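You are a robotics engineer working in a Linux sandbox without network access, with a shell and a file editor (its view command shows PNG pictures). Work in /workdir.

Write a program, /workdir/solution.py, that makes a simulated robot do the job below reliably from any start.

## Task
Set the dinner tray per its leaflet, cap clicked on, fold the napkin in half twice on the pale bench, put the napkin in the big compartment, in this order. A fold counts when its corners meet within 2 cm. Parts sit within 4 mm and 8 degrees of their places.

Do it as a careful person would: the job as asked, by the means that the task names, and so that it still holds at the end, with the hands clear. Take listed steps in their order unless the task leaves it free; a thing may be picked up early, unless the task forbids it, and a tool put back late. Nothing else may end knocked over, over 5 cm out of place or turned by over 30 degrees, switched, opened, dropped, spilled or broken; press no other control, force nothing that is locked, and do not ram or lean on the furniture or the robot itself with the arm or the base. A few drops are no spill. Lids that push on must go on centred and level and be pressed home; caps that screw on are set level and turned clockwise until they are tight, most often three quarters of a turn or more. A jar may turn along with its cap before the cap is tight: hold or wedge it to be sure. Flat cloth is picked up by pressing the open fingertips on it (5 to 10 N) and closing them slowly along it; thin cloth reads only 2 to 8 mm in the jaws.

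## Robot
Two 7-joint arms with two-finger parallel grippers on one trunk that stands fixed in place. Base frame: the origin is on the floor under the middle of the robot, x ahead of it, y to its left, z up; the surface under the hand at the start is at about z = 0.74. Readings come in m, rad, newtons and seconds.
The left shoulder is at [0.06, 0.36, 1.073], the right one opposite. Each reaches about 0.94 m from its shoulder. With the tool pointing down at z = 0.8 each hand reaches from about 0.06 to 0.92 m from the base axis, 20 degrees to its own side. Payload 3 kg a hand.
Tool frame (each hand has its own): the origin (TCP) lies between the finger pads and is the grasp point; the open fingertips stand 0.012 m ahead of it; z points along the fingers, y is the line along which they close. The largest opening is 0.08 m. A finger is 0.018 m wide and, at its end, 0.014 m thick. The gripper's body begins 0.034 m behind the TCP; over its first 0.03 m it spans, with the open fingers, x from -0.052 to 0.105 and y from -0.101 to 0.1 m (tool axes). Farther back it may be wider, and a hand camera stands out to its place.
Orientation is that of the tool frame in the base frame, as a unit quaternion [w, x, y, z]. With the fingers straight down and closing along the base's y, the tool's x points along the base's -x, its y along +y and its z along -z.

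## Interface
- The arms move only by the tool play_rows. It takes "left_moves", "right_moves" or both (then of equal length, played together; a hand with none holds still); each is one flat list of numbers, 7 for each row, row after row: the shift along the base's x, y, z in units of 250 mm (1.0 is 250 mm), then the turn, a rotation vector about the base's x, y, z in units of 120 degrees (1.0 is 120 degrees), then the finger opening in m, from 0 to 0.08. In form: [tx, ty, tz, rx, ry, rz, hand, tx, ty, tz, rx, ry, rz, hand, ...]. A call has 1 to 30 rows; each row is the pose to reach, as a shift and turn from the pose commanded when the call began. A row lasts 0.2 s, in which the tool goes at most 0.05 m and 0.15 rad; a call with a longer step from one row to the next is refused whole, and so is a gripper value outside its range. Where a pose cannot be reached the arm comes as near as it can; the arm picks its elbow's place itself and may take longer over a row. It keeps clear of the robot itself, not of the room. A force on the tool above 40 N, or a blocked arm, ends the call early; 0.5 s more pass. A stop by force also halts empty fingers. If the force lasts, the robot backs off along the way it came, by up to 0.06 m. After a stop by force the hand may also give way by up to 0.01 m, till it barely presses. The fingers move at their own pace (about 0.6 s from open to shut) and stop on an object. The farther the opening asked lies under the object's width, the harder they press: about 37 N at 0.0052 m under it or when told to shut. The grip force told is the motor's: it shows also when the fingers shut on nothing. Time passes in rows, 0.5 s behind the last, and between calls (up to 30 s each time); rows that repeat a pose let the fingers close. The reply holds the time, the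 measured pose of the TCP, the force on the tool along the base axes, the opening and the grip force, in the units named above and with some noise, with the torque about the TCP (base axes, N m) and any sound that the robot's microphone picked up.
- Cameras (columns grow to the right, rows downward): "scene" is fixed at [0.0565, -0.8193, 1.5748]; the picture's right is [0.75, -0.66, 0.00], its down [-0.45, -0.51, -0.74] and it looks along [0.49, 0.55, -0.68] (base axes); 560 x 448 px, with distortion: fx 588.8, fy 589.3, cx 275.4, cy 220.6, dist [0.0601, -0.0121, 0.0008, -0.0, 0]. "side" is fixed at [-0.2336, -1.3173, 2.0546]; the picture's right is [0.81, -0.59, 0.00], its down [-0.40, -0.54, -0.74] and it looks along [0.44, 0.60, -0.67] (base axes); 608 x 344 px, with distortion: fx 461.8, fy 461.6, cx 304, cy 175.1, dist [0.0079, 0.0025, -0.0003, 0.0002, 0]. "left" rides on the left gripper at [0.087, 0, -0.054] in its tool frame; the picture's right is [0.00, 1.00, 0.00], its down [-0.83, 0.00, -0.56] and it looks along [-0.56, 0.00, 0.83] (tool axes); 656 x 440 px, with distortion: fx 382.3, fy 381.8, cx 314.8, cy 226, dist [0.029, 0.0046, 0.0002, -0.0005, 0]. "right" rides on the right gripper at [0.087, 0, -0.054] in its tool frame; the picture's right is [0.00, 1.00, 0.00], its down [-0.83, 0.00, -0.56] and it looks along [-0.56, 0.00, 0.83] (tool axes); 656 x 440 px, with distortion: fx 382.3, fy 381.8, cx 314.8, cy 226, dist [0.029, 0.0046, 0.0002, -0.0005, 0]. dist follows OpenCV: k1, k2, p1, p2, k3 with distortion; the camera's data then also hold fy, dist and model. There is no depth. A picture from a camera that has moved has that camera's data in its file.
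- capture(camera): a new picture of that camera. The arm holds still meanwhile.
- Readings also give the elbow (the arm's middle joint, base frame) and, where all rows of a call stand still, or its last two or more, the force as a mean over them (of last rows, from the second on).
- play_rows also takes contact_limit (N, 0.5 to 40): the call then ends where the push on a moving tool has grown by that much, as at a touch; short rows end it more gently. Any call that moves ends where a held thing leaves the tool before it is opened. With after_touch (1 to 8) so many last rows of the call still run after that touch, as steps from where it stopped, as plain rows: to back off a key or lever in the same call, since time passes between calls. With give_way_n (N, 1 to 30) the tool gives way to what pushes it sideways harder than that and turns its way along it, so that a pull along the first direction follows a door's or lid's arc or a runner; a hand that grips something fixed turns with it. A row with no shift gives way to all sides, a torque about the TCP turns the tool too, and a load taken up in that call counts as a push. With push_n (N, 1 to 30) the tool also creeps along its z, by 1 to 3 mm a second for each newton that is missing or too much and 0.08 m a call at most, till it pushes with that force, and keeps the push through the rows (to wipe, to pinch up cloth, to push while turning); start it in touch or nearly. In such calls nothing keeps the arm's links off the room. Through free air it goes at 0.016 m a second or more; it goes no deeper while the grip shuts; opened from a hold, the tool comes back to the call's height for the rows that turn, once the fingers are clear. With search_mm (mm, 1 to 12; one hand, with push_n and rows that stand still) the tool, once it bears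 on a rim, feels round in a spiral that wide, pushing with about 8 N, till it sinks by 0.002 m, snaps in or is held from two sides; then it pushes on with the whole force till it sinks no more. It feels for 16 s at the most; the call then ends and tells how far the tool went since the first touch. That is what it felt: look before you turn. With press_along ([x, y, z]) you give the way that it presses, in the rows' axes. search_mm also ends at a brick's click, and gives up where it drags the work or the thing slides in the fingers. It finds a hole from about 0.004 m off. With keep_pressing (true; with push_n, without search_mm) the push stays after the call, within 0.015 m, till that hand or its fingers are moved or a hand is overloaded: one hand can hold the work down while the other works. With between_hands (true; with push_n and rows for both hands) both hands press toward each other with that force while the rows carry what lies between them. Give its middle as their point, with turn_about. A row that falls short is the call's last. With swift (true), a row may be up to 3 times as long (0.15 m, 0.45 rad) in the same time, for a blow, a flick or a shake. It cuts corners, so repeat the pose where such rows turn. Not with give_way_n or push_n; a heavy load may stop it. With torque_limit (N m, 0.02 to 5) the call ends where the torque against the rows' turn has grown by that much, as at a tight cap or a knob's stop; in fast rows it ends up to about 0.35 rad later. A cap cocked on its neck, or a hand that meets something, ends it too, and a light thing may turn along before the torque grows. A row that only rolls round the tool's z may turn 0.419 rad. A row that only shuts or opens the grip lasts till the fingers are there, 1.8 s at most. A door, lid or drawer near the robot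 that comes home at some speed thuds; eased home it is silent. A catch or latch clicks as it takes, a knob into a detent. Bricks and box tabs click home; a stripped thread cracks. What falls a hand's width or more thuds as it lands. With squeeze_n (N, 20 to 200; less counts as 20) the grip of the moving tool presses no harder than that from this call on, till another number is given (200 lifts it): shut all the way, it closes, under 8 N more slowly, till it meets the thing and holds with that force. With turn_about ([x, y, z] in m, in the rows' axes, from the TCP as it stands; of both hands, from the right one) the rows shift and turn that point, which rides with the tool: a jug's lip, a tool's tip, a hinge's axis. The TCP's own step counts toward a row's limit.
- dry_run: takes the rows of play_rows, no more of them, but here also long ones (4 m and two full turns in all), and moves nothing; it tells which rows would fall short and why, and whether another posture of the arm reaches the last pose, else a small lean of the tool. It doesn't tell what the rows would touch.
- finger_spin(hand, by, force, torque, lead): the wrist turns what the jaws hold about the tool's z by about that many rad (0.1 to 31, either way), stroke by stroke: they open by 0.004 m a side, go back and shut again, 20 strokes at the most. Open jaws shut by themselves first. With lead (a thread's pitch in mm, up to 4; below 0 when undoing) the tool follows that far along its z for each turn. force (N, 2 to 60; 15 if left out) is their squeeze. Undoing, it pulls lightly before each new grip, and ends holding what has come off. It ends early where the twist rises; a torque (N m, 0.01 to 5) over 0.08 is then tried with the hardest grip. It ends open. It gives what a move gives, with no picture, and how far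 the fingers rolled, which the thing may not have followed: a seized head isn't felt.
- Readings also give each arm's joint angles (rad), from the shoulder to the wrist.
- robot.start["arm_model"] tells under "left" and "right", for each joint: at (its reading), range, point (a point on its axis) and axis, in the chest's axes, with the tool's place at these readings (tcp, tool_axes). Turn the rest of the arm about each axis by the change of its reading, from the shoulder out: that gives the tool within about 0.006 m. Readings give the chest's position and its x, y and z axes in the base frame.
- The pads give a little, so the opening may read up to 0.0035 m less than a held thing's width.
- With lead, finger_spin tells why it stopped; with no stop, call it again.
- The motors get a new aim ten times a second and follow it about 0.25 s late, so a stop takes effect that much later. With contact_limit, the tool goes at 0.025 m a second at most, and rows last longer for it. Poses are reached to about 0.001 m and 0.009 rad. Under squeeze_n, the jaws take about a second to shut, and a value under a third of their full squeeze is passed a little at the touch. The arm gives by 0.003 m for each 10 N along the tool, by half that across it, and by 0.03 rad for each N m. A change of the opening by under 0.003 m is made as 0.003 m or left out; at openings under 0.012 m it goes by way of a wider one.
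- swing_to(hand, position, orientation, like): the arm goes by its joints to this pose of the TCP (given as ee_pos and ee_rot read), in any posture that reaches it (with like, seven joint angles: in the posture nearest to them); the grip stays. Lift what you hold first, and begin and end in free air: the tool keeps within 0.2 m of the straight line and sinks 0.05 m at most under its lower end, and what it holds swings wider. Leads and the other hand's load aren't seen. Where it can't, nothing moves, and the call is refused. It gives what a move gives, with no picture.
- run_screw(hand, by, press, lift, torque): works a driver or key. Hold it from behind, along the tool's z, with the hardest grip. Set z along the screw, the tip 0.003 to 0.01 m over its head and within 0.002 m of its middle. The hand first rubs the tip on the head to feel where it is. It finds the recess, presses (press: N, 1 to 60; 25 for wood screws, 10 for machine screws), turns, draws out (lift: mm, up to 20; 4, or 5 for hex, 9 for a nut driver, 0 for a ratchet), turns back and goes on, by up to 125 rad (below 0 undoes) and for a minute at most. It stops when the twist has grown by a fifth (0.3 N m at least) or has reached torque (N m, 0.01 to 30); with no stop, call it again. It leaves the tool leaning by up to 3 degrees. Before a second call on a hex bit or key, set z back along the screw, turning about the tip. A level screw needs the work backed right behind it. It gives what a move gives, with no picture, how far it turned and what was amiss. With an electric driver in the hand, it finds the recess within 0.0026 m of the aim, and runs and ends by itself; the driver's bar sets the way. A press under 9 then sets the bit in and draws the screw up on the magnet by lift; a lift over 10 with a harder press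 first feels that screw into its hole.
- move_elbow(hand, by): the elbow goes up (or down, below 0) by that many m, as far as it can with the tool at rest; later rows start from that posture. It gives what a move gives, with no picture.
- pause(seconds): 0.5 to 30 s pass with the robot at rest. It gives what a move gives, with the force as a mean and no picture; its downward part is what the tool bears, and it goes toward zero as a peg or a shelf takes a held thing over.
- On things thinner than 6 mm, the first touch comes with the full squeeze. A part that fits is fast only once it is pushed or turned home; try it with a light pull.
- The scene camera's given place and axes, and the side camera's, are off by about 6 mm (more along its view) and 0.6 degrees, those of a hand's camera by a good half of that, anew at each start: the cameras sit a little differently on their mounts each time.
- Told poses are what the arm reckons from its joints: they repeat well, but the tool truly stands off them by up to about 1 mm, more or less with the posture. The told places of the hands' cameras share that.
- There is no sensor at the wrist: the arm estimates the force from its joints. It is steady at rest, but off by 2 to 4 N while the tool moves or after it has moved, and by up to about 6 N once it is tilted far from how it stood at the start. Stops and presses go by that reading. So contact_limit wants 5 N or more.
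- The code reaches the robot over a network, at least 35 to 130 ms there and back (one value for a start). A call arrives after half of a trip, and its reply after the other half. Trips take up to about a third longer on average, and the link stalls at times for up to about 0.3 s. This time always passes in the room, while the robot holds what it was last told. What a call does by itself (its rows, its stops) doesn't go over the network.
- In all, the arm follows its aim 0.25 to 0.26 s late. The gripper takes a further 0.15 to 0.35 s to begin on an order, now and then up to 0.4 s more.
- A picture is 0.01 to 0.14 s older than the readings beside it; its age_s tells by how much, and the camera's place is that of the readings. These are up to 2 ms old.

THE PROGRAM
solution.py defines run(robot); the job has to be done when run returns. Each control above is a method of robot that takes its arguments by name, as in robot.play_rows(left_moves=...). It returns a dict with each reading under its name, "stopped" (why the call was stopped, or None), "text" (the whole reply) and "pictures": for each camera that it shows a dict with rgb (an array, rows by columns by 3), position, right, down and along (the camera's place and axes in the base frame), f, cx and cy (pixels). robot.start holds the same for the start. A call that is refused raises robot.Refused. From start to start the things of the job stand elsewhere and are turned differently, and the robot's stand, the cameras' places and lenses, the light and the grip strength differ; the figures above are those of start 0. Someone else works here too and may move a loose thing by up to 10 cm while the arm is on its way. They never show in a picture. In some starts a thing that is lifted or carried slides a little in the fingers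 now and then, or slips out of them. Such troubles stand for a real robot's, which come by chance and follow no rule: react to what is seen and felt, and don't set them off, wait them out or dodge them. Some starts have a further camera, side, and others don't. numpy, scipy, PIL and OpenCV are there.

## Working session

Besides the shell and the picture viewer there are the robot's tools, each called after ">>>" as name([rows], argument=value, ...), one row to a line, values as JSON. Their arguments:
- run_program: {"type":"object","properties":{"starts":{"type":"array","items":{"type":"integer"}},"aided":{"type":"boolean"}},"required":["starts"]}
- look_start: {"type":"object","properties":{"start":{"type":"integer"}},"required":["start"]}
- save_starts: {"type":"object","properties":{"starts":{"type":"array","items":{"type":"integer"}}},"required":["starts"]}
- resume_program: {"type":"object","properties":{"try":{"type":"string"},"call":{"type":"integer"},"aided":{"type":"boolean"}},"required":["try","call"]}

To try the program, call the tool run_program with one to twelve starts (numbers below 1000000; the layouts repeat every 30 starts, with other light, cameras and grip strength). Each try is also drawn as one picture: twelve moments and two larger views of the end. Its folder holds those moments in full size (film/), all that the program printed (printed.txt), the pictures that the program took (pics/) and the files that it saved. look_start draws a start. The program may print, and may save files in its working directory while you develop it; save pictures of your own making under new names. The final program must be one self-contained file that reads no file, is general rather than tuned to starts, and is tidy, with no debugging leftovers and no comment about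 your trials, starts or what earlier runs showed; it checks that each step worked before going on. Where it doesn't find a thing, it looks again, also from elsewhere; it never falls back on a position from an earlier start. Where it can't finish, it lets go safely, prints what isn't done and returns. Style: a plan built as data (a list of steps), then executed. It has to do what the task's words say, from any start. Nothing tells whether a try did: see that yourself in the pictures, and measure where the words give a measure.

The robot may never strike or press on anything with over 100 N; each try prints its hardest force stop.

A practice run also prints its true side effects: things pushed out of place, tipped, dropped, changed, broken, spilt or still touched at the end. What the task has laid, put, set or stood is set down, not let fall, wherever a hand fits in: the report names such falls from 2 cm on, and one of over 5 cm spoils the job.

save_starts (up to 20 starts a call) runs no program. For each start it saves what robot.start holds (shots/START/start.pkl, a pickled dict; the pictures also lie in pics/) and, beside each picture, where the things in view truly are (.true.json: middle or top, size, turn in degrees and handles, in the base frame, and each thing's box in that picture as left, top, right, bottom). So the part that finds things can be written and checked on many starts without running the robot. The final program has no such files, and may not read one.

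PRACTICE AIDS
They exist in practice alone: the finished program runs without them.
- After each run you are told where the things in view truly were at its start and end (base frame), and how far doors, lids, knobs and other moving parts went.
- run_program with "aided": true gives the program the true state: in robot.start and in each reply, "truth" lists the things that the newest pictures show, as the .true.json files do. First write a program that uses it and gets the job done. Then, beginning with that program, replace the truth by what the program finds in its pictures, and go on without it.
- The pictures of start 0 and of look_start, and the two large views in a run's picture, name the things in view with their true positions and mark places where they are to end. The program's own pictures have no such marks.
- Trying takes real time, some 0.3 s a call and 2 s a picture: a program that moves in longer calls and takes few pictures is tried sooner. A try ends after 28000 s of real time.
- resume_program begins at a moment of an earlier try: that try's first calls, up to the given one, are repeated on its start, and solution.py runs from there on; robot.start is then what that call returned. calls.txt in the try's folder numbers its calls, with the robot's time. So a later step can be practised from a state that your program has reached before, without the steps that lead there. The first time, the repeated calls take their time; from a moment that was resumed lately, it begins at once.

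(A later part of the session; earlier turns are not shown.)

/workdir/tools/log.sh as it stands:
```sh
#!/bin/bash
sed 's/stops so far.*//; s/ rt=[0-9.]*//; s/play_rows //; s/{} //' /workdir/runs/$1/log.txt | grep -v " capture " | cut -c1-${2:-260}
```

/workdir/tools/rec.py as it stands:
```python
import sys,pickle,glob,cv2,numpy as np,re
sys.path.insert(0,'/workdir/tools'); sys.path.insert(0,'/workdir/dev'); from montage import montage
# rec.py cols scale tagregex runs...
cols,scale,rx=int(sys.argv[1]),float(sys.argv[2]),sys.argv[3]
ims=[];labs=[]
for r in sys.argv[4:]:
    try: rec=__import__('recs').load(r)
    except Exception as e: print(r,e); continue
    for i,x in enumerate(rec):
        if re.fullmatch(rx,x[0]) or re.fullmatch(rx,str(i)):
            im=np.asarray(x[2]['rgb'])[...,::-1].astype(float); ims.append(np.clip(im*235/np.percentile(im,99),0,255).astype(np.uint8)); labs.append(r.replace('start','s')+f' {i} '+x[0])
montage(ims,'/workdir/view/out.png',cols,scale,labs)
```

>>> run_program(starts=[6,20,63,62,72,77,94,98,109,115], aided=true)

```text
start 6: the program ran to its end; ended at 591 s after 248 calls; force stops 0; side effects: none; picture: runs/079_start6/film.png
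truly, at the start (base frame, m): tea cup middle [0.442, 0.18, 0.78], turned -86.0 degrees; dipping dish middle [0.449, 0.098, 0.757], turned -86.0 degrees; vinegar flask middle [0.455, 0.022, 0.779], turned -86.0 degrees; tea cup lid middle [0.523, 0.146, 0.758], turned -86.0 degrees; walnut chopstick middle [0.36, 0.093, 0.759], turned -86.0 degrees; walnut chopstick middle [0.394, 0.096, 0.759], turned -86.0 degrees; flask cap middle [0.53, 0.057, 0.754], turned -86.0 degrees; napkin middle [0.672, 0.265, 0.757], its own corners [[0.613, 0.327, 0.741], [0.594, 0.187, 0.741], [0.751, 0.199, 0.741], [0.734, 0.344, 0.741]], 25% lying open; pale bench top [0.696, -0.25, 0.74], turned -90.0 degrees; big compartment top [0.576, -0.525, 0.745], turned -90.0 degrees; bamboo peg middle [0.553, 0.525, 0.791], turned -90.0 degrees; bamboo peg middle [0.597, 0.525, 0.791], turned -90.0 degrees; bamboo peg middle [0.509, 0.525, 0.791], turned -90.0 degrees; bamboo peg middle [0.465, 0.525, 0.791], turned -90.0 degrees; bamboo peg middle [0.553, 0.57, 0.791], turned -90.0 degrees; bamboo peg middle [0.597, 0.57, 0.791], turned -90.0 degrees
truly, at the end (base frame, m): tea cup middle [0.427, -0.475, 0.781], turned -76.0 degrees; dipping dish middle [0.428, -0.548, 0.758], turned -47.0 degrees; vinegar flask middle [0.43, -0.624, 0.78], turned -84.0 degrees; tea cup lid middle [0.427, -0.474, 0.825], turned 130.0 degrees; walnut chopstick middle [0.37, -0.319, 0.769], turned -94.0 degrees; walnut chopstick middle [0.403, -0.322, 0.769], turned -93.0 degrees; flask cap middle [0.433, -0.59, 0.774], turned -58.0 degrees; napkin middle [0.672, 0.265, 0.757], its own corners [[0.613, 0.327, 0.741], [0.594, 0.187, 0.741], [0.751, 0.199, 0.741], [0.734, 0.344, 0.741]], 25% lying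 open; big compartment top [0.576, -0.542, 0.745], turned -88.0 degrees; dinner tray middle [0.521, -0.544, 0.748], turned -88.0 degrees; grey prep tray middle [0.467, -0.327, 0.758], turned -94.0 degrees; bamboo peg middle [0.509, 0.525, 0.791], turned -90.0 degrees; bamboo peg middle [0.553, 0.525, 0.791], turned -90.0 degrees; bamboo peg middle [0.509, 0.57, 0.791], turned -90.0 degrees; bamboo peg middle [0.553, 0.57, 0.791], turned -90.0 degrees; bamboo peg middle [0.597, 0.525, 0.791], turned -90.0 degrees

start 20: the program ran to its end; ended at 1269 s after 607 calls; force stops 0; side effects: none; picture: runs/079_start20/film.png
truly, at the start (base frame, m): tea cup middle [0.495, 0.222, 0.78], turned -86.0 degrees; dipping dish middle [0.5, 0.14, 0.757], turned -86.0 degrees; vinegar flask middle [0.505, 0.064, 0.779], turned -86.0 degrees; tea cup lid middle [0.576, 0.187, 0.758], turned -86.0 degrees; walnut chopstick middle [0.411, 0.137, 0.759], turned -86.0 degrees; walnut chopstick middle [0.445, 0.139, 0.759], turned -86.0 degrees; flask cap middle [0.581, 0.097, 0.754], turned -86.0 degrees; napkin middle [0.722, 0.315, 0.757], its own corners [[0.663, 0.377, 0.741], [0.644, 0.237, 0.741], [0.801, 0.249, 0.741], [0.784, 0.394, 0.741]], 25% lying open; pale bench top [0.746, -0.2, 0.74], turned -90.0 degrees; big compartment top [0.626, -0.475, 0.745], turned -90.0 degrees; grey prep tray middle [0.503, 0.142, 0.748], turned -86.0 degrees; bamboo peg middle [0.515, 0.575, 0.791], turned -90.0 degrees; bamboo peg middle [0.559, 0.575, 0.791], turned -90.0 degrees; bamboo peg middle [0.603, 0.575, 0.791], turned -90.0 degrees; bamboo peg middle [0.647, 0.575, 0.791], turned -90.0 degrees; bamboo peg middle [0.515, 0.62, 0.791], turned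 -90.0 degrees
truly, at the end (base frame, m): tea cup middle [0.482, -0.4, 0.781], turned -87.0 degrees; dipping dish middle [0.483, -0.475, 0.758], turned -47.0 degrees; vinegar flask middle [0.484, -0.549, 0.78], turned -85.0 degrees; tea cup lid middle [0.482, -0.4, 0.825], turned -86.0 degrees; walnut chopstick middle [0.434, -0.474, 0.764], turned -90.0 degrees; walnut chopstick middle [0.435, -0.475, 0.757], turned -90.0 degrees; flask cap middle [0.484, -0.549, 0.816], turned -21.0 degrees; napkin middle [0.722, 0.315, 0.757], its own corners [[0.663, 0.377, 0.741], [0.644, 0.237, 0.741], [0.801, 0.249, 0.741], [0.784, 0.394, 0.741]], 25% lying open; pale bench top [0.746, -0.2, 0.74], turned -90.0 degrees; big compartment top [0.63, -0.474, 0.745], turned -90.0 degrees; dinner tray middle [0.575, -0.474, 0.748], turned -90.0 degrees; bamboo peg middle [0.515, 0.575, 0.791], turned -90.0 degrees; bamboo peg middle [0.559, 0.575, 0.791], turned -90.0 degrees; bamboo peg middle [0.515, 0.62, 0.791], turned -90.0 degrees; bamboo peg middle [0.603, 0.575, 0.791], turned -90.0 degrees; bamboo peg middle [0.559, 0.62, 0.791], turned -90.0 degrees

start 63: the program ran to its end; ended at 1276 s after 552 calls; force stops 0; side effects: none; picture: runs/079_start63/film.png
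truly, at the start (base frame, m): tea cup middle [0.434, 0.193, 0.78], turned -90.0 degrees; dipping dish middle [0.434, 0.111, 0.757], turned -90.0 degrees; vinegar flask middle [0.433, 0.035, 0.779], turned -90.0 degrees; tea cup lid middle [0.512, 0.152, 0.758], turned -90.0 degrees; walnut chopstick middle [0.345, 0.113, 0.759], turned -90.0 degrees; walnut chopstick middle [0.379, 0.113, 0.759], turned -90.0 degrees; flask cap middle [0.511, 0.062, 0.754], turned -90.0 degrees; napkin middle [0.672, 0.265, 0.757], its own corners [[0.613, 0.327, 0.741], [0.594, 0.187, 0.741], [0.751, 0.199, 0.741], [0.734, 0.344, 0.741]], 25% lying open; pale bench top [0.696, -0.25, 0.74], turned -90.0 degrees; big compartment top [0.576, -0.525, 0.745], turned -90.0 degrees; grey prep tray middle [0.437, 0.113, 0.748], turned -90.0 degrees; dinner tray leaflet middle [0.826, -0.26, 0.873], turned -95.0 degrees; dinner tray middle [0.521, -0.525, 0.748], turned -90.0 degrees; bamboo peg middle [0.597, 0.525, 0.791], turned -90.0 degrees; bamboo peg middle [0.553, 0.525, 0.791], turned -90.0 degrees; bamboo peg middle [0.509, 0.525, 0.791], turned -90.0 degrees
truly, at the end (base frame, m): tea cup middle [0.43, -0.451, 0.781], turned -91.0 degrees; dipping dish middle [0.429, -0.525, 0.758], turned -50.0 degrees; vinegar flask middle [0.43, -0.6, 0.78], turned -88.0 degrees; tea cup lid middle [0.43, -0.451, 0.825], turned -90.0 degrees; walnut chopstick middle [0.38, -0.525, 0.764], turned -90.0 degrees; walnut chopstick middle [0.38, -0.527, 0.757], turned -90.0 degrees; flask cap middle [0.43, -0.6, 0.816], turned -13.0 degrees; napkin middle [0.672, 0.265, 0.757], its own corners [[0.613, 0.327, 0.741], [0.594, 0.187, 0.741], [0.751, 0.199, 0.741], [0.734, 0.344, 0.741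]], 25% lying open; pale bench top [0.696, -0.25, 0.74], turned -90.0 degrees; big compartment top [0.577, -0.525, 0.745], turned -90.0 degrees; dinner tray middle [0.522, -0.525, 0.748], turned -90.0 degrees; bamboo peg middle [0.465, 0.525, 0.791], turned -90.0 degrees; bamboo peg middle [0.509, 0.525, 0.791], turned -90.0 degrees; bamboo peg middle [0.465, 0.57, 0.791], turned -90.0 degrees; bamboo peg middle [0.553, 0.525, 0.791], turned -90.0 degrees; bamboo peg middle [0.509, 0.57, 0.791], turned -90.0 degrees

start 62: the program ran to its end; ended at 410 s after 175 calls; force stops 0; side effects: none; picture: runs/079_start62/film.png
truly, at the start (base frame, m): tea cup middle [0.449, 0.182, 0.78], turned -95.0 degrees; dipping dish middle [0.442, 0.1, 0.757], turned -95.0 degrees; vinegar flask middle [0.435, 0.024, 0.779], turned -95.0 degrees; tea cup lid middle [0.523, 0.135, 0.758], turned -95.0 degrees; walnut chopstick middle [0.353, 0.11, 0.759], turned -95.0 degrees; walnut chopstick middle [0.387, 0.107, 0.759], turned -95.0 degrees; flask cap middle [0.515, 0.045, 0.754], turned -95.0 degrees; napkin middle [0.672, 0.265, 0.757], its own corners [[0.613, 0.327, 0.741], [0.594, 0.187, 0.741], [0.751, 0.199, 0.741], [0.734, 0.344, 0.741]], 25% lying open; pale bench top [0.696, -0.25, 0.74], turned -90.0 degrees; big compartment top [0.576, -0.525, 0.745], turned -90.0 degrees; dinner tray leaflet middle [0.768, -0.142, 0.873], turned -82.0 degrees; grey prep tray middle [0.445, 0.102, 0.748], turned -95.0 degrees; dinner tray middle [0.521, -0.525, 0.748], turned -90.0 degrees; bamboo peg middle [0.465, 0.525, 0.791], turned -90.0 degrees; bamboo peg middle [0.509, 0.525, 0.791], turned -90.0 degrees; bamboo peg middle [0.553, 0.525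, 0.791], turned -90.0 degrees
truly, at the end (base frame, m): tea cup middle [0.428, -0.451, 0.781], turned -95.0 degrees; dipping dish middle [0.429, -0.526, 0.758], turned -57.0 degrees; vinegar flask middle [0.43, -0.602, 0.78], turned -95.0 degrees; tea cup lid middle [0.428, -0.451, 0.825], turned -95.0 degrees; walnut chopstick middle [0.37, -0.525, 0.757], turned -89.0 degrees; walnut chopstick middle [0.381, -0.526, 0.757], turned -90.0 degrees; flask cap middle [0.43, -0.602, 0.816], turned -164.0 degrees; napkin middle [0.672, 0.265, 0.757], its own corners [[0.613, 0.327, 0.741], [0.594, 0.187, 0.741], [0.751, 0.199, 0.741], [0.734, 0.344, 0.741]], 25% lying open; pale bench top [0.696, -0.25, 0.74], turned -90.0 degrees; big compartment top [0.577, -0.525, 0.745], turned -90.0 degrees; dinner tray middle [0.522, -0.525, 0.748], turned -90.0 degrees; bamboo peg middle [0.465, 0.525, 0.791], turned -90.0 degrees; bamboo peg middle [0.509, 0.525, 0.791], turned -90.0 degrees; bamboo peg middle [0.465, 0.57, 0.791], turned -90.0 degrees; bamboo peg middle [0.553, 0.525, 0.791], turned -90.0 degrees; bamboo peg middle [0.509, 0.57, 0.791], turned -90.0 degrees

start 72: the program ran to its end; ended at 356 s after 155 calls; force stops 0; side effects: none; picture: runs/079_start72/film.png
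truly, at the start (base frame, m): tea cup middle [0.441, 0.177, 0.78], turned -93.0 degrees; dipping dish middle [0.438, 0.095, 0.757], turned -93.0 degrees; vinegar flask middle [0.434, 0.019, 0.779], turned -93.0 degrees; tea cup lid middle [0.517, 0.133, 0.758], turned -93.0 degrees; walnut chopstick middle [0.349, 0.101, 0.759], turned -93.0 degrees; walnut chopstick middle [0.383, 0.1, 0.759], turned -93.0 degrees; flask cap middle [0.513, 0.044, 0.754], turned -93.0 degrees; napkin middle [0.672, 0.265, 0.757], its own corners [[0.613, 0.327, 0.741], [0.594, 0.187, 0.741], [0.751, 0.199, 0.741], [0.734, 0.344, 0.741]], 25% lying open; pale bench top [0.696, -0.25, 0.74], turned -90.0 degrees; big compartment top [0.576, -0.525, 0.745], turned -90.0 degrees; bamboo peg middle [0.553, 0.525, 0.791], turned -90.0 degrees; bamboo peg middle [0.597, 0.525, 0.791], turned -90.0 degrees; bamboo peg middle [0.509, 0.525, 0.791], turned -90.0 degrees; bamboo peg middle [0.465, 0.525, 0.791], turned -90.0 degrees; bamboo peg middle [0.553, 0.57, 0.791], turned -90.0 degrees; bamboo peg middle [0.597, 0.57, 0.791], turned -90.0 degrees
truly, at the end (base frame, m): tea cup middle [0.429, -0.451, 0.781], turned -93.0 degrees; dipping dish middle [0.429, -0.525, 0.758], turned -128.0 degrees; vinegar flask middle [0.428, -0.6, 0.78], turned -93.0 degrees; tea cup lid middle [0.429, -0.451, 0.825], turned -90.0 degrees; walnut chopstick middle [0.369, -0.525, 0.757], turned -90.0 degrees; walnut chopstick middle [0.378, -0.526, 0.757], turned -90.0 degrees; flask cap middle [0.428, -0.6, 0.816], turned -157.0 degrees; napkin middle [0.672, 0.265, 0.757], its own corners [[0.613, 0.327, 0.741], [0.594, 0.187, 0.741], [0.751, 0.199, 0.741], [0.734, 0.344, 0.741]], 25% lying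 open; big compartment top [0.576, -0.525, 0.745], turned -90.0 degrees; dinner tray middle [0.521, -0.525, 0.748], turned -90.0 degrees; bamboo peg middle [0.465, 0.525, 0.791], turned -90.0 degrees; bamboo peg middle [0.509, 0.525, 0.791], turned -90.0 degrees; bamboo peg middle [0.465, 0.57, 0.791], turned -90.0 degrees; bamboo peg middle [0.553, 0.525, 0.791], turned -90.0 degrees; bamboo peg middle [0.509, 0.57, 0.791], turned -90.0 degrees; bamboo peg middle [0.553, 0.57, 0.791], turned -90.0 degrees

start 77: the program ran to its end; ended at 339 s after 156 calls; force stops 0; side effects: none; picture: runs/079_start77/film.png
truly, at the start (base frame, m): tea cup middle [0.431, 0.167, 0.78], turned -90.0 degrees; dipping dish middle [0.432, 0.085, 0.757], turned -90.0 degrees; vinegar flask middle [0.432, 0.009, 0.779], turned -90.0 degrees; tea cup lid middle [0.509, 0.127, 0.758], turned -90.0 degrees; walnut chopstick middle [0.343, 0.086, 0.759], turned -90.0 degrees; walnut chopstick middle [0.377, 0.086, 0.759], turned -90.0 degrees; flask cap middle [0.51, 0.037, 0.754], turned -90.0 degrees; napkin middle [0.672, 0.265, 0.757], its own corners [[0.613, 0.327, 0.741], [0.594, 0.187, 0.741], [0.751, 0.199, 0.741], [0.734, 0.344, 0.741]], 25% lying open; pale bench top [0.696, -0.25, 0.74], turned -90.0 degrees; big compartment top [0.576, -0.525, 0.745], turned -90.0 degrees; dinner tray leaflet middle [0.77, -0.17, 0.873], turned -93.0 degrees; bamboo peg middle [0.509, 0.525, 0.791], turned -90.0 degrees; bamboo peg middle [0.553, 0.525, 0.791], turned -90.0 degrees; dinner tray middle [0.521, -0.525, 0.748], turned -90.0 degrees; grey prep tray middle [0.435, 0.087, 0.748], turned -90.0 degrees; bamboo peg middle [0.465, 0.525, 0.791],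 turned -90.0 degrees
truly, at the end (base frame, m): tea cup middle [0.429, -0.45, 0.781], turned -90.0 degrees; dipping dish middle [0.429, -0.524, 0.758], turned -49.0 degrees; vinegar flask middle [0.43, -0.601, 0.78], turned -90.0 degrees; tea cup lid middle [0.429, -0.45, 0.825], turned -90.0 degrees; walnut chopstick middle [0.367, -0.524, 0.757], turned -90.0 degrees; walnut chopstick middle [0.38, -0.525, 0.757], turned -90.0 degrees; flask cap middle [0.43, -0.601, 0.816], turned -24.0 degrees; napkin middle [0.672, 0.265, 0.757], its own corners [[0.613, 0.327, 0.741], [0.594, 0.187, 0.741], [0.751, 0.199, 0.741], [0.734, 0.344, 0.741]], 25% lying open; pale bench top [0.696, -0.25, 0.74], turned -90.0 degrees; big compartment top [0.576, -0.525, 0.745], turned -90.0 degrees; dinner tray middle [0.521, -0.525, 0.748], turned -90.0 degrees; bamboo peg middle [0.465, 0.525, 0.791], turned -90.0 degrees; bamboo peg middle [0.509, 0.525, 0.791], turned -90.0 degrees; bamboo peg middle [0.465, 0.57, 0.791], turned -90.0 degrees; bamboo peg middle [0.553, 0.525, 0.791], turned -90.0 degrees; bamboo peg middle [0.509, 0.57, 0.791], turned -90.0 degrees

start 94: the program ran to its end; ended at 366 s after 154 calls; force stops 0; side effects: none; picture: runs/079_start94/film.png
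truly, at the start (base frame, m): tea cup middle [0.45, 0.169, 0.78], turned -92.0 degrees; dipping dish middle [0.447, 0.087, 0.757], turned -92.0 degrees; vinegar flask middle [0.444, 0.012, 0.779], turned -92.0 degrees; tea cup lid middle [0.526, 0.127, 0.758], turned -92.0 degrees; walnut chopstick middle [0.358, 0.093, 0.759], turned -92.0 degrees; walnut chopstick middle [0.392, 0.091, 0.759], turned -92.0 degrees; flask cap middle [0.523, 0.037, 0.754], turned -92.0 degrees; napkin middle [0.672, 0.264, 0.757], its own corners [[0.613, 0.327, 0.741], [0.594, 0.187, 0.741], [0.751, 0.198, 0.741], [0.734, 0.344, 0.741]], 25% lying open; pale bench top [0.696, -0.25, 0.74], turned -90.0 degrees; big compartment top [0.576, -0.525, 0.745], turned -90.0 degrees; grey prep tray middle [0.45, 0.089, 0.748], turned -92.0 degrees; dinner tray leaflet middle [0.847, -0.306, 0.873], turned -97.0 degrees; bamboo peg middle [0.509, 0.525, 0.791], turned -90.0 degrees; bamboo peg middle [0.465, 0.525, 0.791], turned -90.0 degrees; bamboo peg middle [0.553, 0.525, 0.791], turned -90.0 degrees; bamboo peg middle [0.597, 0.525, 0.791], turned -90.0 degrees
truly, at the end (base frame, m): tea cup middle [0.429, -0.449, 0.781], turned -91.0 degrees; dipping dish middle [0.429, -0.525, 0.758], turned -51.0 degrees; vinegar flask middle [0.429, -0.601, 0.78], turned -92.0 degrees; tea cup lid middle [0.429, -0.449, 0.825], turned -96.0 degrees; walnut chopstick middle [0.369, -0.524, 0.757], turned -90.0 degrees; walnut chopstick middle [0.38, -0.524, 0.757], turned -90.0 degrees; flask cap middle [0.429, -0.601, 0.816], turned -152.0 degrees; napkin middle [0.672, 0.264, 0.757], its own corners [[0.613, 0.327, 0.741], [0.594, 0.187, 0.741], [0.751, 0.198, 0.741], [0.734, 0.344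, 0.741]], 25% lying open; big compartment top [0.577, -0.525, 0.745], turned -90.0 degrees; dinner tray middle [0.522, -0.525, 0.748], turned -90.0 degrees; bamboo peg middle [0.465, 0.525, 0.791], turned -90.0 degrees; bamboo peg middle [0.509, 0.525, 0.791], turned -90.0 degrees; bamboo peg middle [0.465, 0.57, 0.791], turned -90.0 degrees; bamboo peg middle [0.553, 0.525, 0.791], turned -90.0 degrees; bamboo peg middle [0.509, 0.57, 0.791], turned -90.0 degrees; bamboo peg middle [0.553, 0.57, 0.791], turned -90.0 degrees

start 98: the program ran to its end; ended at 412 s after 180 calls; force stops 0; side effects: none; picture: runs/079_start98/film.png
truly, at the start (base frame, m): tea cup middle [0.448, 0.187, 0.78], turned -91.0 degrees; dipping dish middle [0.447, 0.105, 0.757], turned -91.0 degrees; vinegar flask middle [0.447, 0.029, 0.779], turned -91.0 degrees; tea cup lid middle [0.526, 0.146, 0.758], turned -91.0 degrees; walnut chopstick middle [0.358, 0.108, 0.759], turned -91.0 degrees; walnut chopstick middle [0.392, 0.108, 0.759], turned -91.0 degrees; flask cap middle [0.525, 0.056, 0.754], turned -91.0 degrees; napkin middle [0.672, 0.265, 0.757], its own corners [[0.613, 0.327, 0.741], [0.594, 0.187, 0.741], [0.751, 0.199, 0.741], [0.734, 0.344, 0.741]], 25% lying open; pale bench top [0.696, -0.25, 0.74], turned -90.0 degrees; big compartment top [0.576, -0.525, 0.745], turned -90.0 degrees; grey prep tray middle [0.45, 0.107, 0.748], turned -91.0 degrees; dinner tray leaflet middle [0.857, -0.216, 0.873], turned -100.0 degrees; bamboo peg middle [0.553, 0.525, 0.791], turned -90.0 degrees; bamboo peg middle [0.509, 0.525, 0.791], turned -90.0 degrees; bamboo peg middle [0.597, 0.525, 0.791], turned -90.0 degrees; bamboo peg middle [0.465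, 0.525, 0.791], turned -90.0 degrees
truly, at the end (base frame, m): tea cup middle [0.43, -0.45, 0.781], turned -91.0 degrees; dipping dish middle [0.429, -0.526, 0.758], turned -50.0 degrees; vinegar flask middle [0.43, -0.601, 0.78], turned -91.0 degrees; tea cup lid middle [0.429, -0.45, 0.825], turned -91.0 degrees; walnut chopstick middle [0.369, -0.525, 0.757], turned -90.0 degrees; walnut chopstick middle [0.38, -0.525, 0.757], turned -90.0 degrees; flask cap middle [0.43, -0.601, 0.816], turned -100.0 degrees; napkin middle [0.672, 0.265, 0.757], its own corners [[0.613, 0.327, 0.741], [0.594, 0.187, 0.741], [0.751, 0.199, 0.741], [0.734, 0.344, 0.741]], 25% lying open; pale bench top [0.696, -0.25, 0.74], turned -90.0 degrees; big compartment top [0.577, -0.525, 0.745], turned -90.0 degrees; dinner tray middle [0.522, -0.525, 0.748], turned -90.0 degrees; bamboo peg middle [0.465, 0.525, 0.791], turned -90.0 degrees; bamboo peg middle [0.509, 0.525, 0.791], turned -90.0 degrees; bamboo peg middle [0.465, 0.57, 0.791], turned -90.0 degrees; bamboo peg middle [0.553, 0.525, 0.791], turned -90.0 degrees; bamboo peg middle [0.509, 0.57, 0.791], turned -90.0 degrees

start 109: the program ran to its end; ended at 394 s after 174 calls; force stops 0; side effects: none; picture: runs/079_start109/film.png
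truly, at the start (base frame, m): tea cup middle [0.458, 0.182, 0.78], turned -92.0 degrees; dipping dish middle [0.455, 0.1, 0.757], turned -92.0 degrees; vinegar flask middle [0.452, 0.024, 0.779], turned -92.0 degrees; tea cup lid middle [0.534, 0.139, 0.758], turned -92.0 degrees; walnut chopstick middle [0.366, 0.106, 0.759], turned -92.0 degrees; walnut chopstick middle [0.4, 0.104, 0.759], turned -92.0 degrees; flask cap middle [0.531, 0.049, 0.754], turned -92.0 degrees; napkin middle [0.672, 0.265, 0.757], its own corners [[0.613, 0.327, 0.741], [0.594, 0.187, 0.741], [0.751, 0.199, 0.741], [0.734, 0.344, 0.741]], 25% lying open; pale bench top [0.696, -0.25, 0.74], turned -90.0 degrees; big compartment top [0.576, -0.525, 0.745], turned -90.0 degrees; bamboo peg middle [0.597, 0.525, 0.791], turned -90.0 degrees; bamboo peg middle [0.553, 0.525, 0.791], turned -90.0 degrees; bamboo peg middle [0.509, 0.525, 0.791], turned -90.0 degrees; chopstick cup middle [0.686, 0.548, 0.79], turned -90.0 degrees; bamboo peg middle [0.597, 0.57, 0.791], turned -90.0 degrees; bamboo peg middle [0.465, 0.525, 0.791], turned -90.0 degrees
truly, at the end (base frame, m): tea cup middle [0.429, -0.451, 0.781], turned -93.0 degrees; dipping dish middle [0.429, -0.525, 0.758], turned -128.0 degrees; vinegar flask middle [0.429, -0.6, 0.78], turned -92.0 degrees; tea cup lid middle [0.429, -0.451, 0.825], turned -93.0 degrees; walnut chopstick middle [0.366, -0.529, 0.757], turned -90.0 degrees; walnut chopstick middle [0.379, -0.525, 0.757], turned -90.0 degrees; flask cap middle [0.429, -0.6, 0.816], turned -126.0 degrees; napkin middle [0.672, 0.265, 0.757], its own corners [[0.613, 0.327, 0.741], [0.594, 0.187, 0.741], [0.751, 0.199, 0.741], [0.734, 0.344, 0.741]], 25% lying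 open; big compartment top [0.576, -0.525, 0.745], turned -90.0 degrees; dinner tray middle [0.521, -0.525, 0.748], turned -90.0 degrees; bamboo peg middle [0.465, 0.525, 0.791], turned -90.0 degrees; bamboo peg middle [0.509, 0.525, 0.791], turned -90.0 degrees; bamboo peg middle [0.465, 0.57, 0.791], turned -90.0 degrees; bamboo peg middle [0.553, 0.525, 0.791], turned -90.0 degrees; bamboo peg middle [0.509, 0.57, 0.791], turned -90.0 degrees; bamboo peg middle [0.553, 0.57, 0.791], turned -90.0 degrees

start 115: the program ran to its end; ended at 398 s after 172 calls; force stops 0; side effects: none; picture: runs/079_start115/film.png
truly, at the start (base frame, m): tea cup middle [0.455, 0.18, 0.78], turned -90.0 degrees; dipping dish middle [0.455, 0.098, 0.757], turned -90.0 degrees; vinegar flask middle [0.455, 0.022, 0.779], turned -90.0 degrees; tea cup lid middle [0.533, 0.14, 0.758], turned -90.0 degrees; walnut chopstick middle [0.366, 0.1, 0.759], turned -90.0 degrees; walnut chopstick middle [0.4, 0.1, 0.759], turned -90.0 degrees; flask cap middle [0.533, 0.05, 0.754], turned -90.0 degrees; napkin middle [0.672, 0.265, 0.757], its own corners [[0.613, 0.327, 0.741], [0.594, 0.187, 0.741], [0.751, 0.199, 0.741], [0.734, 0.344, 0.741]], 25% lying open; pale bench top [0.696, -0.25, 0.74], turned -90.0 degrees; big compartment top [0.576, -0.525, 0.745], turned -90.0 degrees; grey prep tray middle [0.458, 0.1, 0.748], turned -90.0 degrees; bamboo peg middle [0.465, 0.525, 0.791], turned -90.0 degrees; bamboo peg middle [0.509, 0.525, 0.791], turned -90.0 degrees; dinner tray leaflet middle [0.85, -0.202, 0.873], turned -101.0 degrees; bamboo peg middle [0.553, 0.525, 0.791], turned -90.0 degrees; bamboo peg middle [0.597, 0.525, 0.791], turned -90.0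 degrees
truly, at the end (base frame, m): tea cup middle [0.428, -0.451, 0.781], turned -91.0 degrees; dipping dish middle [0.429, -0.526, 0.758], turned -44.0 degrees; vinegar flask middle [0.43, -0.601, 0.78], turned -89.0 degrees; tea cup lid middle [0.428, -0.45, 0.825], turned -90.0 degrees; walnut chopstick middle [0.371, -0.524, 0.757], turned -90.0 degrees; walnut chopstick middle [0.38, -0.526, 0.757], turned -90.0 degrees; flask cap middle [0.43, -0.601, 0.816], turned -24.0 degrees; napkin middle [0.672, 0.265, 0.757], its own corners [[0.613, 0.327, 0.741], [0.594, 0.187, 0.741], [0.751, 0.199, 0.741], [0.734, 0.344, 0.741]], 25% lying open; pale bench top [0.696, -0.25, 0.74], turned -90.0 degrees; big compartment top [0.576, -0.525, 0.745], turned -90.0 degrees; dinner tray middle [0.521, -0.525, 0.748], turned -90.0 degrees; bamboo peg middle [0.465, 0.525, 0.791], turned -90.0 degrees; bamboo peg middle [0.509, 0.525, 0.791], turned -90.0 degrees; bamboo peg middle [0.465, 0.57, 0.791], turned -90.0 degrees; bamboo peg middle [0.553, 0.525, 0.791], turned -90.0 degrees; bamboo peg middle [0.509, 0.57, 0.791], turned -90.0 degrees
```

```bash
cd /workdir; for s in 62 98 109 115 72 77 94; do echo == $s; grep "^STEP.*fill\|^[a-z].*:\|^Not" runs/079_start$s/log.txt | cut -c1-120 | uniq -c | grep -v " 1 STEP"; done; echo; tools/log.sh 079_start6 150 | grep -v "T found\|T   \|swing" | awk '/STEP click/{f=1} f' | head -75
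```

```text
== 62
      1 stand the dipping dish in its well: stopped in row 3 (right hand): the held thing left the tool; the commanded pose is n
== 98
      2 STEP stand the vinegar flask in its well fill_seat
      1 click the cap on the flask: the fingers missed the flask cap
== 109
      1 click the cap on the flask: the fingers missed the flask cap
== 115
      1 stand the dipping dish in its well: stopped in row 3 (right hand): the held thing left the tool; the commanded pose is n
== 72
== 77
== 94

STEP click the cap on the flask fill_seat
  #131 t=323.5 | r[14] [0.5287, -0.0147, 0.965] F[0.6, 0.1, 0.4] o=0.08 g=0.2
LOOK 34 look_down_on right
  #133 t=326.5 | r[1] [0.5287, -0.0144, 0.965] F[0.7, 0.5, 0.5] o=0.08 g=0.0
  #135 t=332.1 | r[13] [0.5616, -0.0012, 0.8041] F[-0.9, 1.1, 0.1] o=0.08 g=0.0
LOOK 35 close_look right
T measure flask cap err [-0.3 -3.7  0.1] tilt 0.2 0 yaw -88 None
  #137 t=335.4 | r[2] [0.5608, -0.0027, 0.7859] F[0.4, 0.8, -0.1] o=0.0519 g=0.0
  #138 {'contact_limit': 6} t=337.2 | r[6] [0.5604, -0.0027, 0.7592] F[1.7, 0.7, -0.2] o=0.0519 g=0.0
  #139 {'squeeze_n': 40} t=343.0 | r[2] [0.5606, -0.0029, 0.7595] F[3.0, -1.2, 2.0] o=0.032 g=37.9
  #140 t=344.4 | r[3] [0.5606, -0.0029, 0.779] F[-0.9, 0.0, -2.9] o=0.0316 g=36.9
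  #141 t=348.8 | r[19] [0.5563, -0.3743, 0.8169] F[0.2, 1.4, -2.5] o=0.0316 g=36.7
  #142 t=352.9 | r[18] [0.4268, -0.5983, 0.8402] F[1.0, 0.4, 0.4] o=0.0285 g=29.5
click the cap on the flask: the flask cap has slipped
  #143 {'contact_limit': 6} t=354.7 | r[17] [0.4275, -0.5977, 0.8208] F[0.2, 3.0, 2.1] o=0.0285 g=28.8 || stopped in row 6 (right hand): touch
  #144 t=355.9 | r[1] [0.4267, -0.5986, 0.8207] F[-0.1, 1.8, 0.5] o=0.0406 g=0.0
  #145 t=356.9 | r[2] [0.4267, -0.5985, 0.8598] F[0.6, 1.0, -1.1] o=0.0406 g=0.0
  #146 t=357.7 | r[1] [0.4358, -0.6038, 0.8903] F[1.3, 1.0, -0.7] o=0.0406 g=0.0
STEP click the cap on the flask check_seat
  #147 t=359.1 | r[4] [0.4268, -0.5994, 0.8662] F[0.0, 0.4, 0.7] o=0.0796 g=0.0
LOOK 36 close_look right
T measure none flask cap
  #149 t=363.3 | r[15] [0.4341, -0.5248, 0.906] F[-0.3, 0.6, -0.5] o=0.0796 g=0.1
LOOK 37 look_at_tray right
  #151 t=365.8 | r[8] [0.5993, -0.5002, 1.096] F[0.2, 1.9, 0.7] o=0.0796 g=0.1
LOOK 38 look_down_on right
  #153 t=368.2 | r[8] [0.4321, -0.55, 0.9056] F[1.3, 1.0, 1.0] o=0.0796 g=0.1
LOOK 39 look_at_tray right
T offsets {'tea cup': [-0.8, -0.8], 'dipping dish': [-0.6, -1.0], 'tea cup lid': [-1.1, -1.7], 'vinegar flask': [-0.9, 0.9]} [ 0.5214 -0.5465  1.9304]
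STEP click the cap on the flask fill_seat
  #155 t=370.3 | r[5] [0.3922, -0.5989, 0.9657] F[1.5, 2.0, 0.8] o=0.0796 g=0.1
LOOK 40 look_down_on right
  #157 t=377.9 | r[15] [0.4362, -0.5872, 0.8388] F[1.9, 1.1, 0.9] o=0.0796 g=0.1
LOOK 41 close_look right
T measure none flask cap
  #159 t=383.2 | r[15] [0.4013, -0.5883, 0.9647] F[0.4, -0.1, -0.8] o=0.0796 g=0.1
LOOK 42 look_down_on right
  #161 t=390.2 | r[15] [0.4343, -0.5879, 0.8396] F[0.4, 1.2, 0.3] o=0.0796 g=0.0
LOOK 43 close_look right
T measure none flask cap
  #163 t=395.1 | r[15] [0.3993, -0.5881, 0.9652] F[0.2, 0.7, 0.0] o=0.0796 g=0.0
LOOK 44 look_down_on right
  #165 t=403.2 | r[15] [0.4361, -0.5887, 0.8388] F[1.3, 1.5, 0.9] o=0.0796 g=0.0
LOOK 45 close_look right
T measure none flask cap
click the cap on the flask: the flask cap does not show from close by
  #167 t=405.2 | r[2] [0.4361, -0.588, 0.8792] F[0.3, 0.1, -0.5] o=0.0796 g=0.0
  #168 t=406.1 | r[1] [0.4443, -0.5936, 0.8899] F[-0.3, 1.0, 1.0] o=0.0796 g=0.0
STEP click the cap on the flask check_seat
  #169 t=407.4 | r[4] [0.4302, -0.6242, 0.8656] F[0.2, 1.5, 0.9] o=0.0796 g=0.1
LOOK 46 close_look right
T measure none flask cap
  #171 t=411.6 | r[15] [0.4342, -0.5498, 0.9052] F[0.8, 0.5, 1.2] o=0.0796 g=0.0
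LOOK 47 look_at_tray right
T offsets {'tea cup': [-0.8, -0.8], 'dipping dish': [-0.6, -1.0], 'tea cup lid': [-1.1, -1.7], 'vinegar flask': [-0.9, 0.9]} [ 0.5211 -0.5467  1.9393]
STEP click the cap on the flask fill_seat
  #173 t=413.9 | r[5] [0.4012, -0.5886, 0.9656] F[0.3, 0.6, 0.0] o=0.0796 g=0.0
LOOK 48 look_down_on right
  #175 t=421.4 | r[15] [0.4341, -0.5888, 0.8384] F[0.1, 0.0, 1.2] o=0.0796 g=0.1
LOOK 49 close_look right
T measure none flask cap
  #177 t=426.0 | r[15] [0.4006, -0.5879, 0.9661] F[0.0, 1.5, 0.7] o=0.0796 g=0.0
LOOK 50 look_down_on right
  #179 t=433.6 | r[15] [0.4305, -0.586, 0.8389] F[0.2, 0.2, 0.7] o=0.0796 g=0.1
LOOK 51 close_look right
T measure none flask cap
  #181 t=438.1 | r[15] [0.3961, -0.5854, 0.9654] F[0.6, 1.5, -0.3] o=0.0796 g=0.0
LOOK 52 look_down_on right
  #183 t=446.2 | r[15] [0.4342, -0.5882, 0.8387] F[1.1, 1.6, -0.1] o=0.0796 g=0.0
LOOK 53 close_look right
T measure none flask cap
click the cap on the flask: the flask cap does not show from close by
  #185 t=448.6 | r[2] [0.4352, -0.588, 0.8791] F[1.8, 1.3, -1.1] o=0.0796 g=0.0
  #186 t=449.4 | r[1] [0.443, -0.5934, 0.8901] F[0.2, 1.2, -0.8] o=0.0796 g=0.1
STEP click the cap on the flask check_seat
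```

```bash
cd /workdir; tools/log.sh 079_start6 170 | grep -v "T found\|T   \|swing" | awk '/STEP stand the vinegar/{f=1} /STEP click/{exit} f' | head -60;  python3 tools/rec.py 4 0.42 '2[5-9]|3[0-6]' 079_start6
```

```text
STEP stand the vinegar flask in its well fill_seat
  #113 t=278.8 | r[14] [0.4241, 0.0052, 0.965] F[0.3, 0.5, -0.2] o=0.08 g=0.1
LOOK 30 look_down_on right
  #115 t=288.3 | r[11] [0.4539, 0.0193, 0.8541] F[0.1, 1.1, 0.9] o=0.08 g=0.0
LOOK 31 close_look right
T measure vinegar flask err [ 0.2 -1.8  0.2] tilt 0.1 0 yaw 72 None
  #117 t=293.1 | r[2] [0.4548, 0.0192, 0.8367] F[0.3, 1.3, 0.1] o=0.0616 g=0.0
  #118 {'contact_limit': 6} t=295.7 | r[10] [0.4545, 0.0203, 0.7869] F[1.1, 0.7, -1.2] o=0.0616 g=0.1
  #119 {'squeeze_n': 40} t=297.1 | r[2] [0.4545, 0.0204, 0.787] F[1.2, 0.8, -1.2] o=0.0378 g=33.3
  #120 t=298.4 | r[2] [0.4539, 0.0207, 0.7972] F[0.2, 0.7, -1.6] o=0.0378 g=33.2
  #121 t=303.0 | r[20] [0.528, -0.3026, 0.7928] F[0.2, 1.3, 0.1] o=0.0378 g=33.6
  #122 t=307.6 | r[20] [0.4281, -0.6007, 0.8104] F[1.4, 0.6, -1.1] o=0.0378 g=33.0
  #123 t=308.4 | r[1] [0.4282, -0.6001, 0.8026] F[1.1, 0.4, -0.6] o=0.0378 g=32.6
  #124 {'contact_limit': 6} t=309.9 | r[4] [0.4273, -0.6008, 0.788] F[1.1, 1.3, 0.1] o=0.0378 g=33.4 || stopped in row 4 (right hand): touch
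  #125 t=310.9 | r[1] [0.4272, -0.6007, 0.788] F[1.2, 0.9, -0.4] o=0.0519 g=0.1
  #126 t=312.1 | r[3] [0.4275, -0.6007, 0.8484] F[0.5, 0.7, 0.1] o=0.0519 g=0.2
STEP stand the vinegar flask in its well check_seat
  #127 t=313.6 | r[4] [0.4277, -0.5995, 0.8547] F[-0.3, 1.5, -0.8] o=0.08 g=0.0
LOOK 32 close_look right
T measure vinegar flask err [-0.1  1.  -0. ] tilt 0.3 0 yaw -159 None
  #129 t=319.7 | r[15] [0.4342, -0.526, 0.9054] F[0.5, 0.8, 1.0] o=0.08 g=0.0
LOOK 33 look_at_tray right
T offsets {'tea cup': [-0.8, -0.8], 'dipping dish': [-0.6, -1.0], 'tea cup lid': [-1.1, -1.7], 'vinegar flask': [-0.9, 0.9]} [ 0.5212 -0.5256 -0.3769]
```

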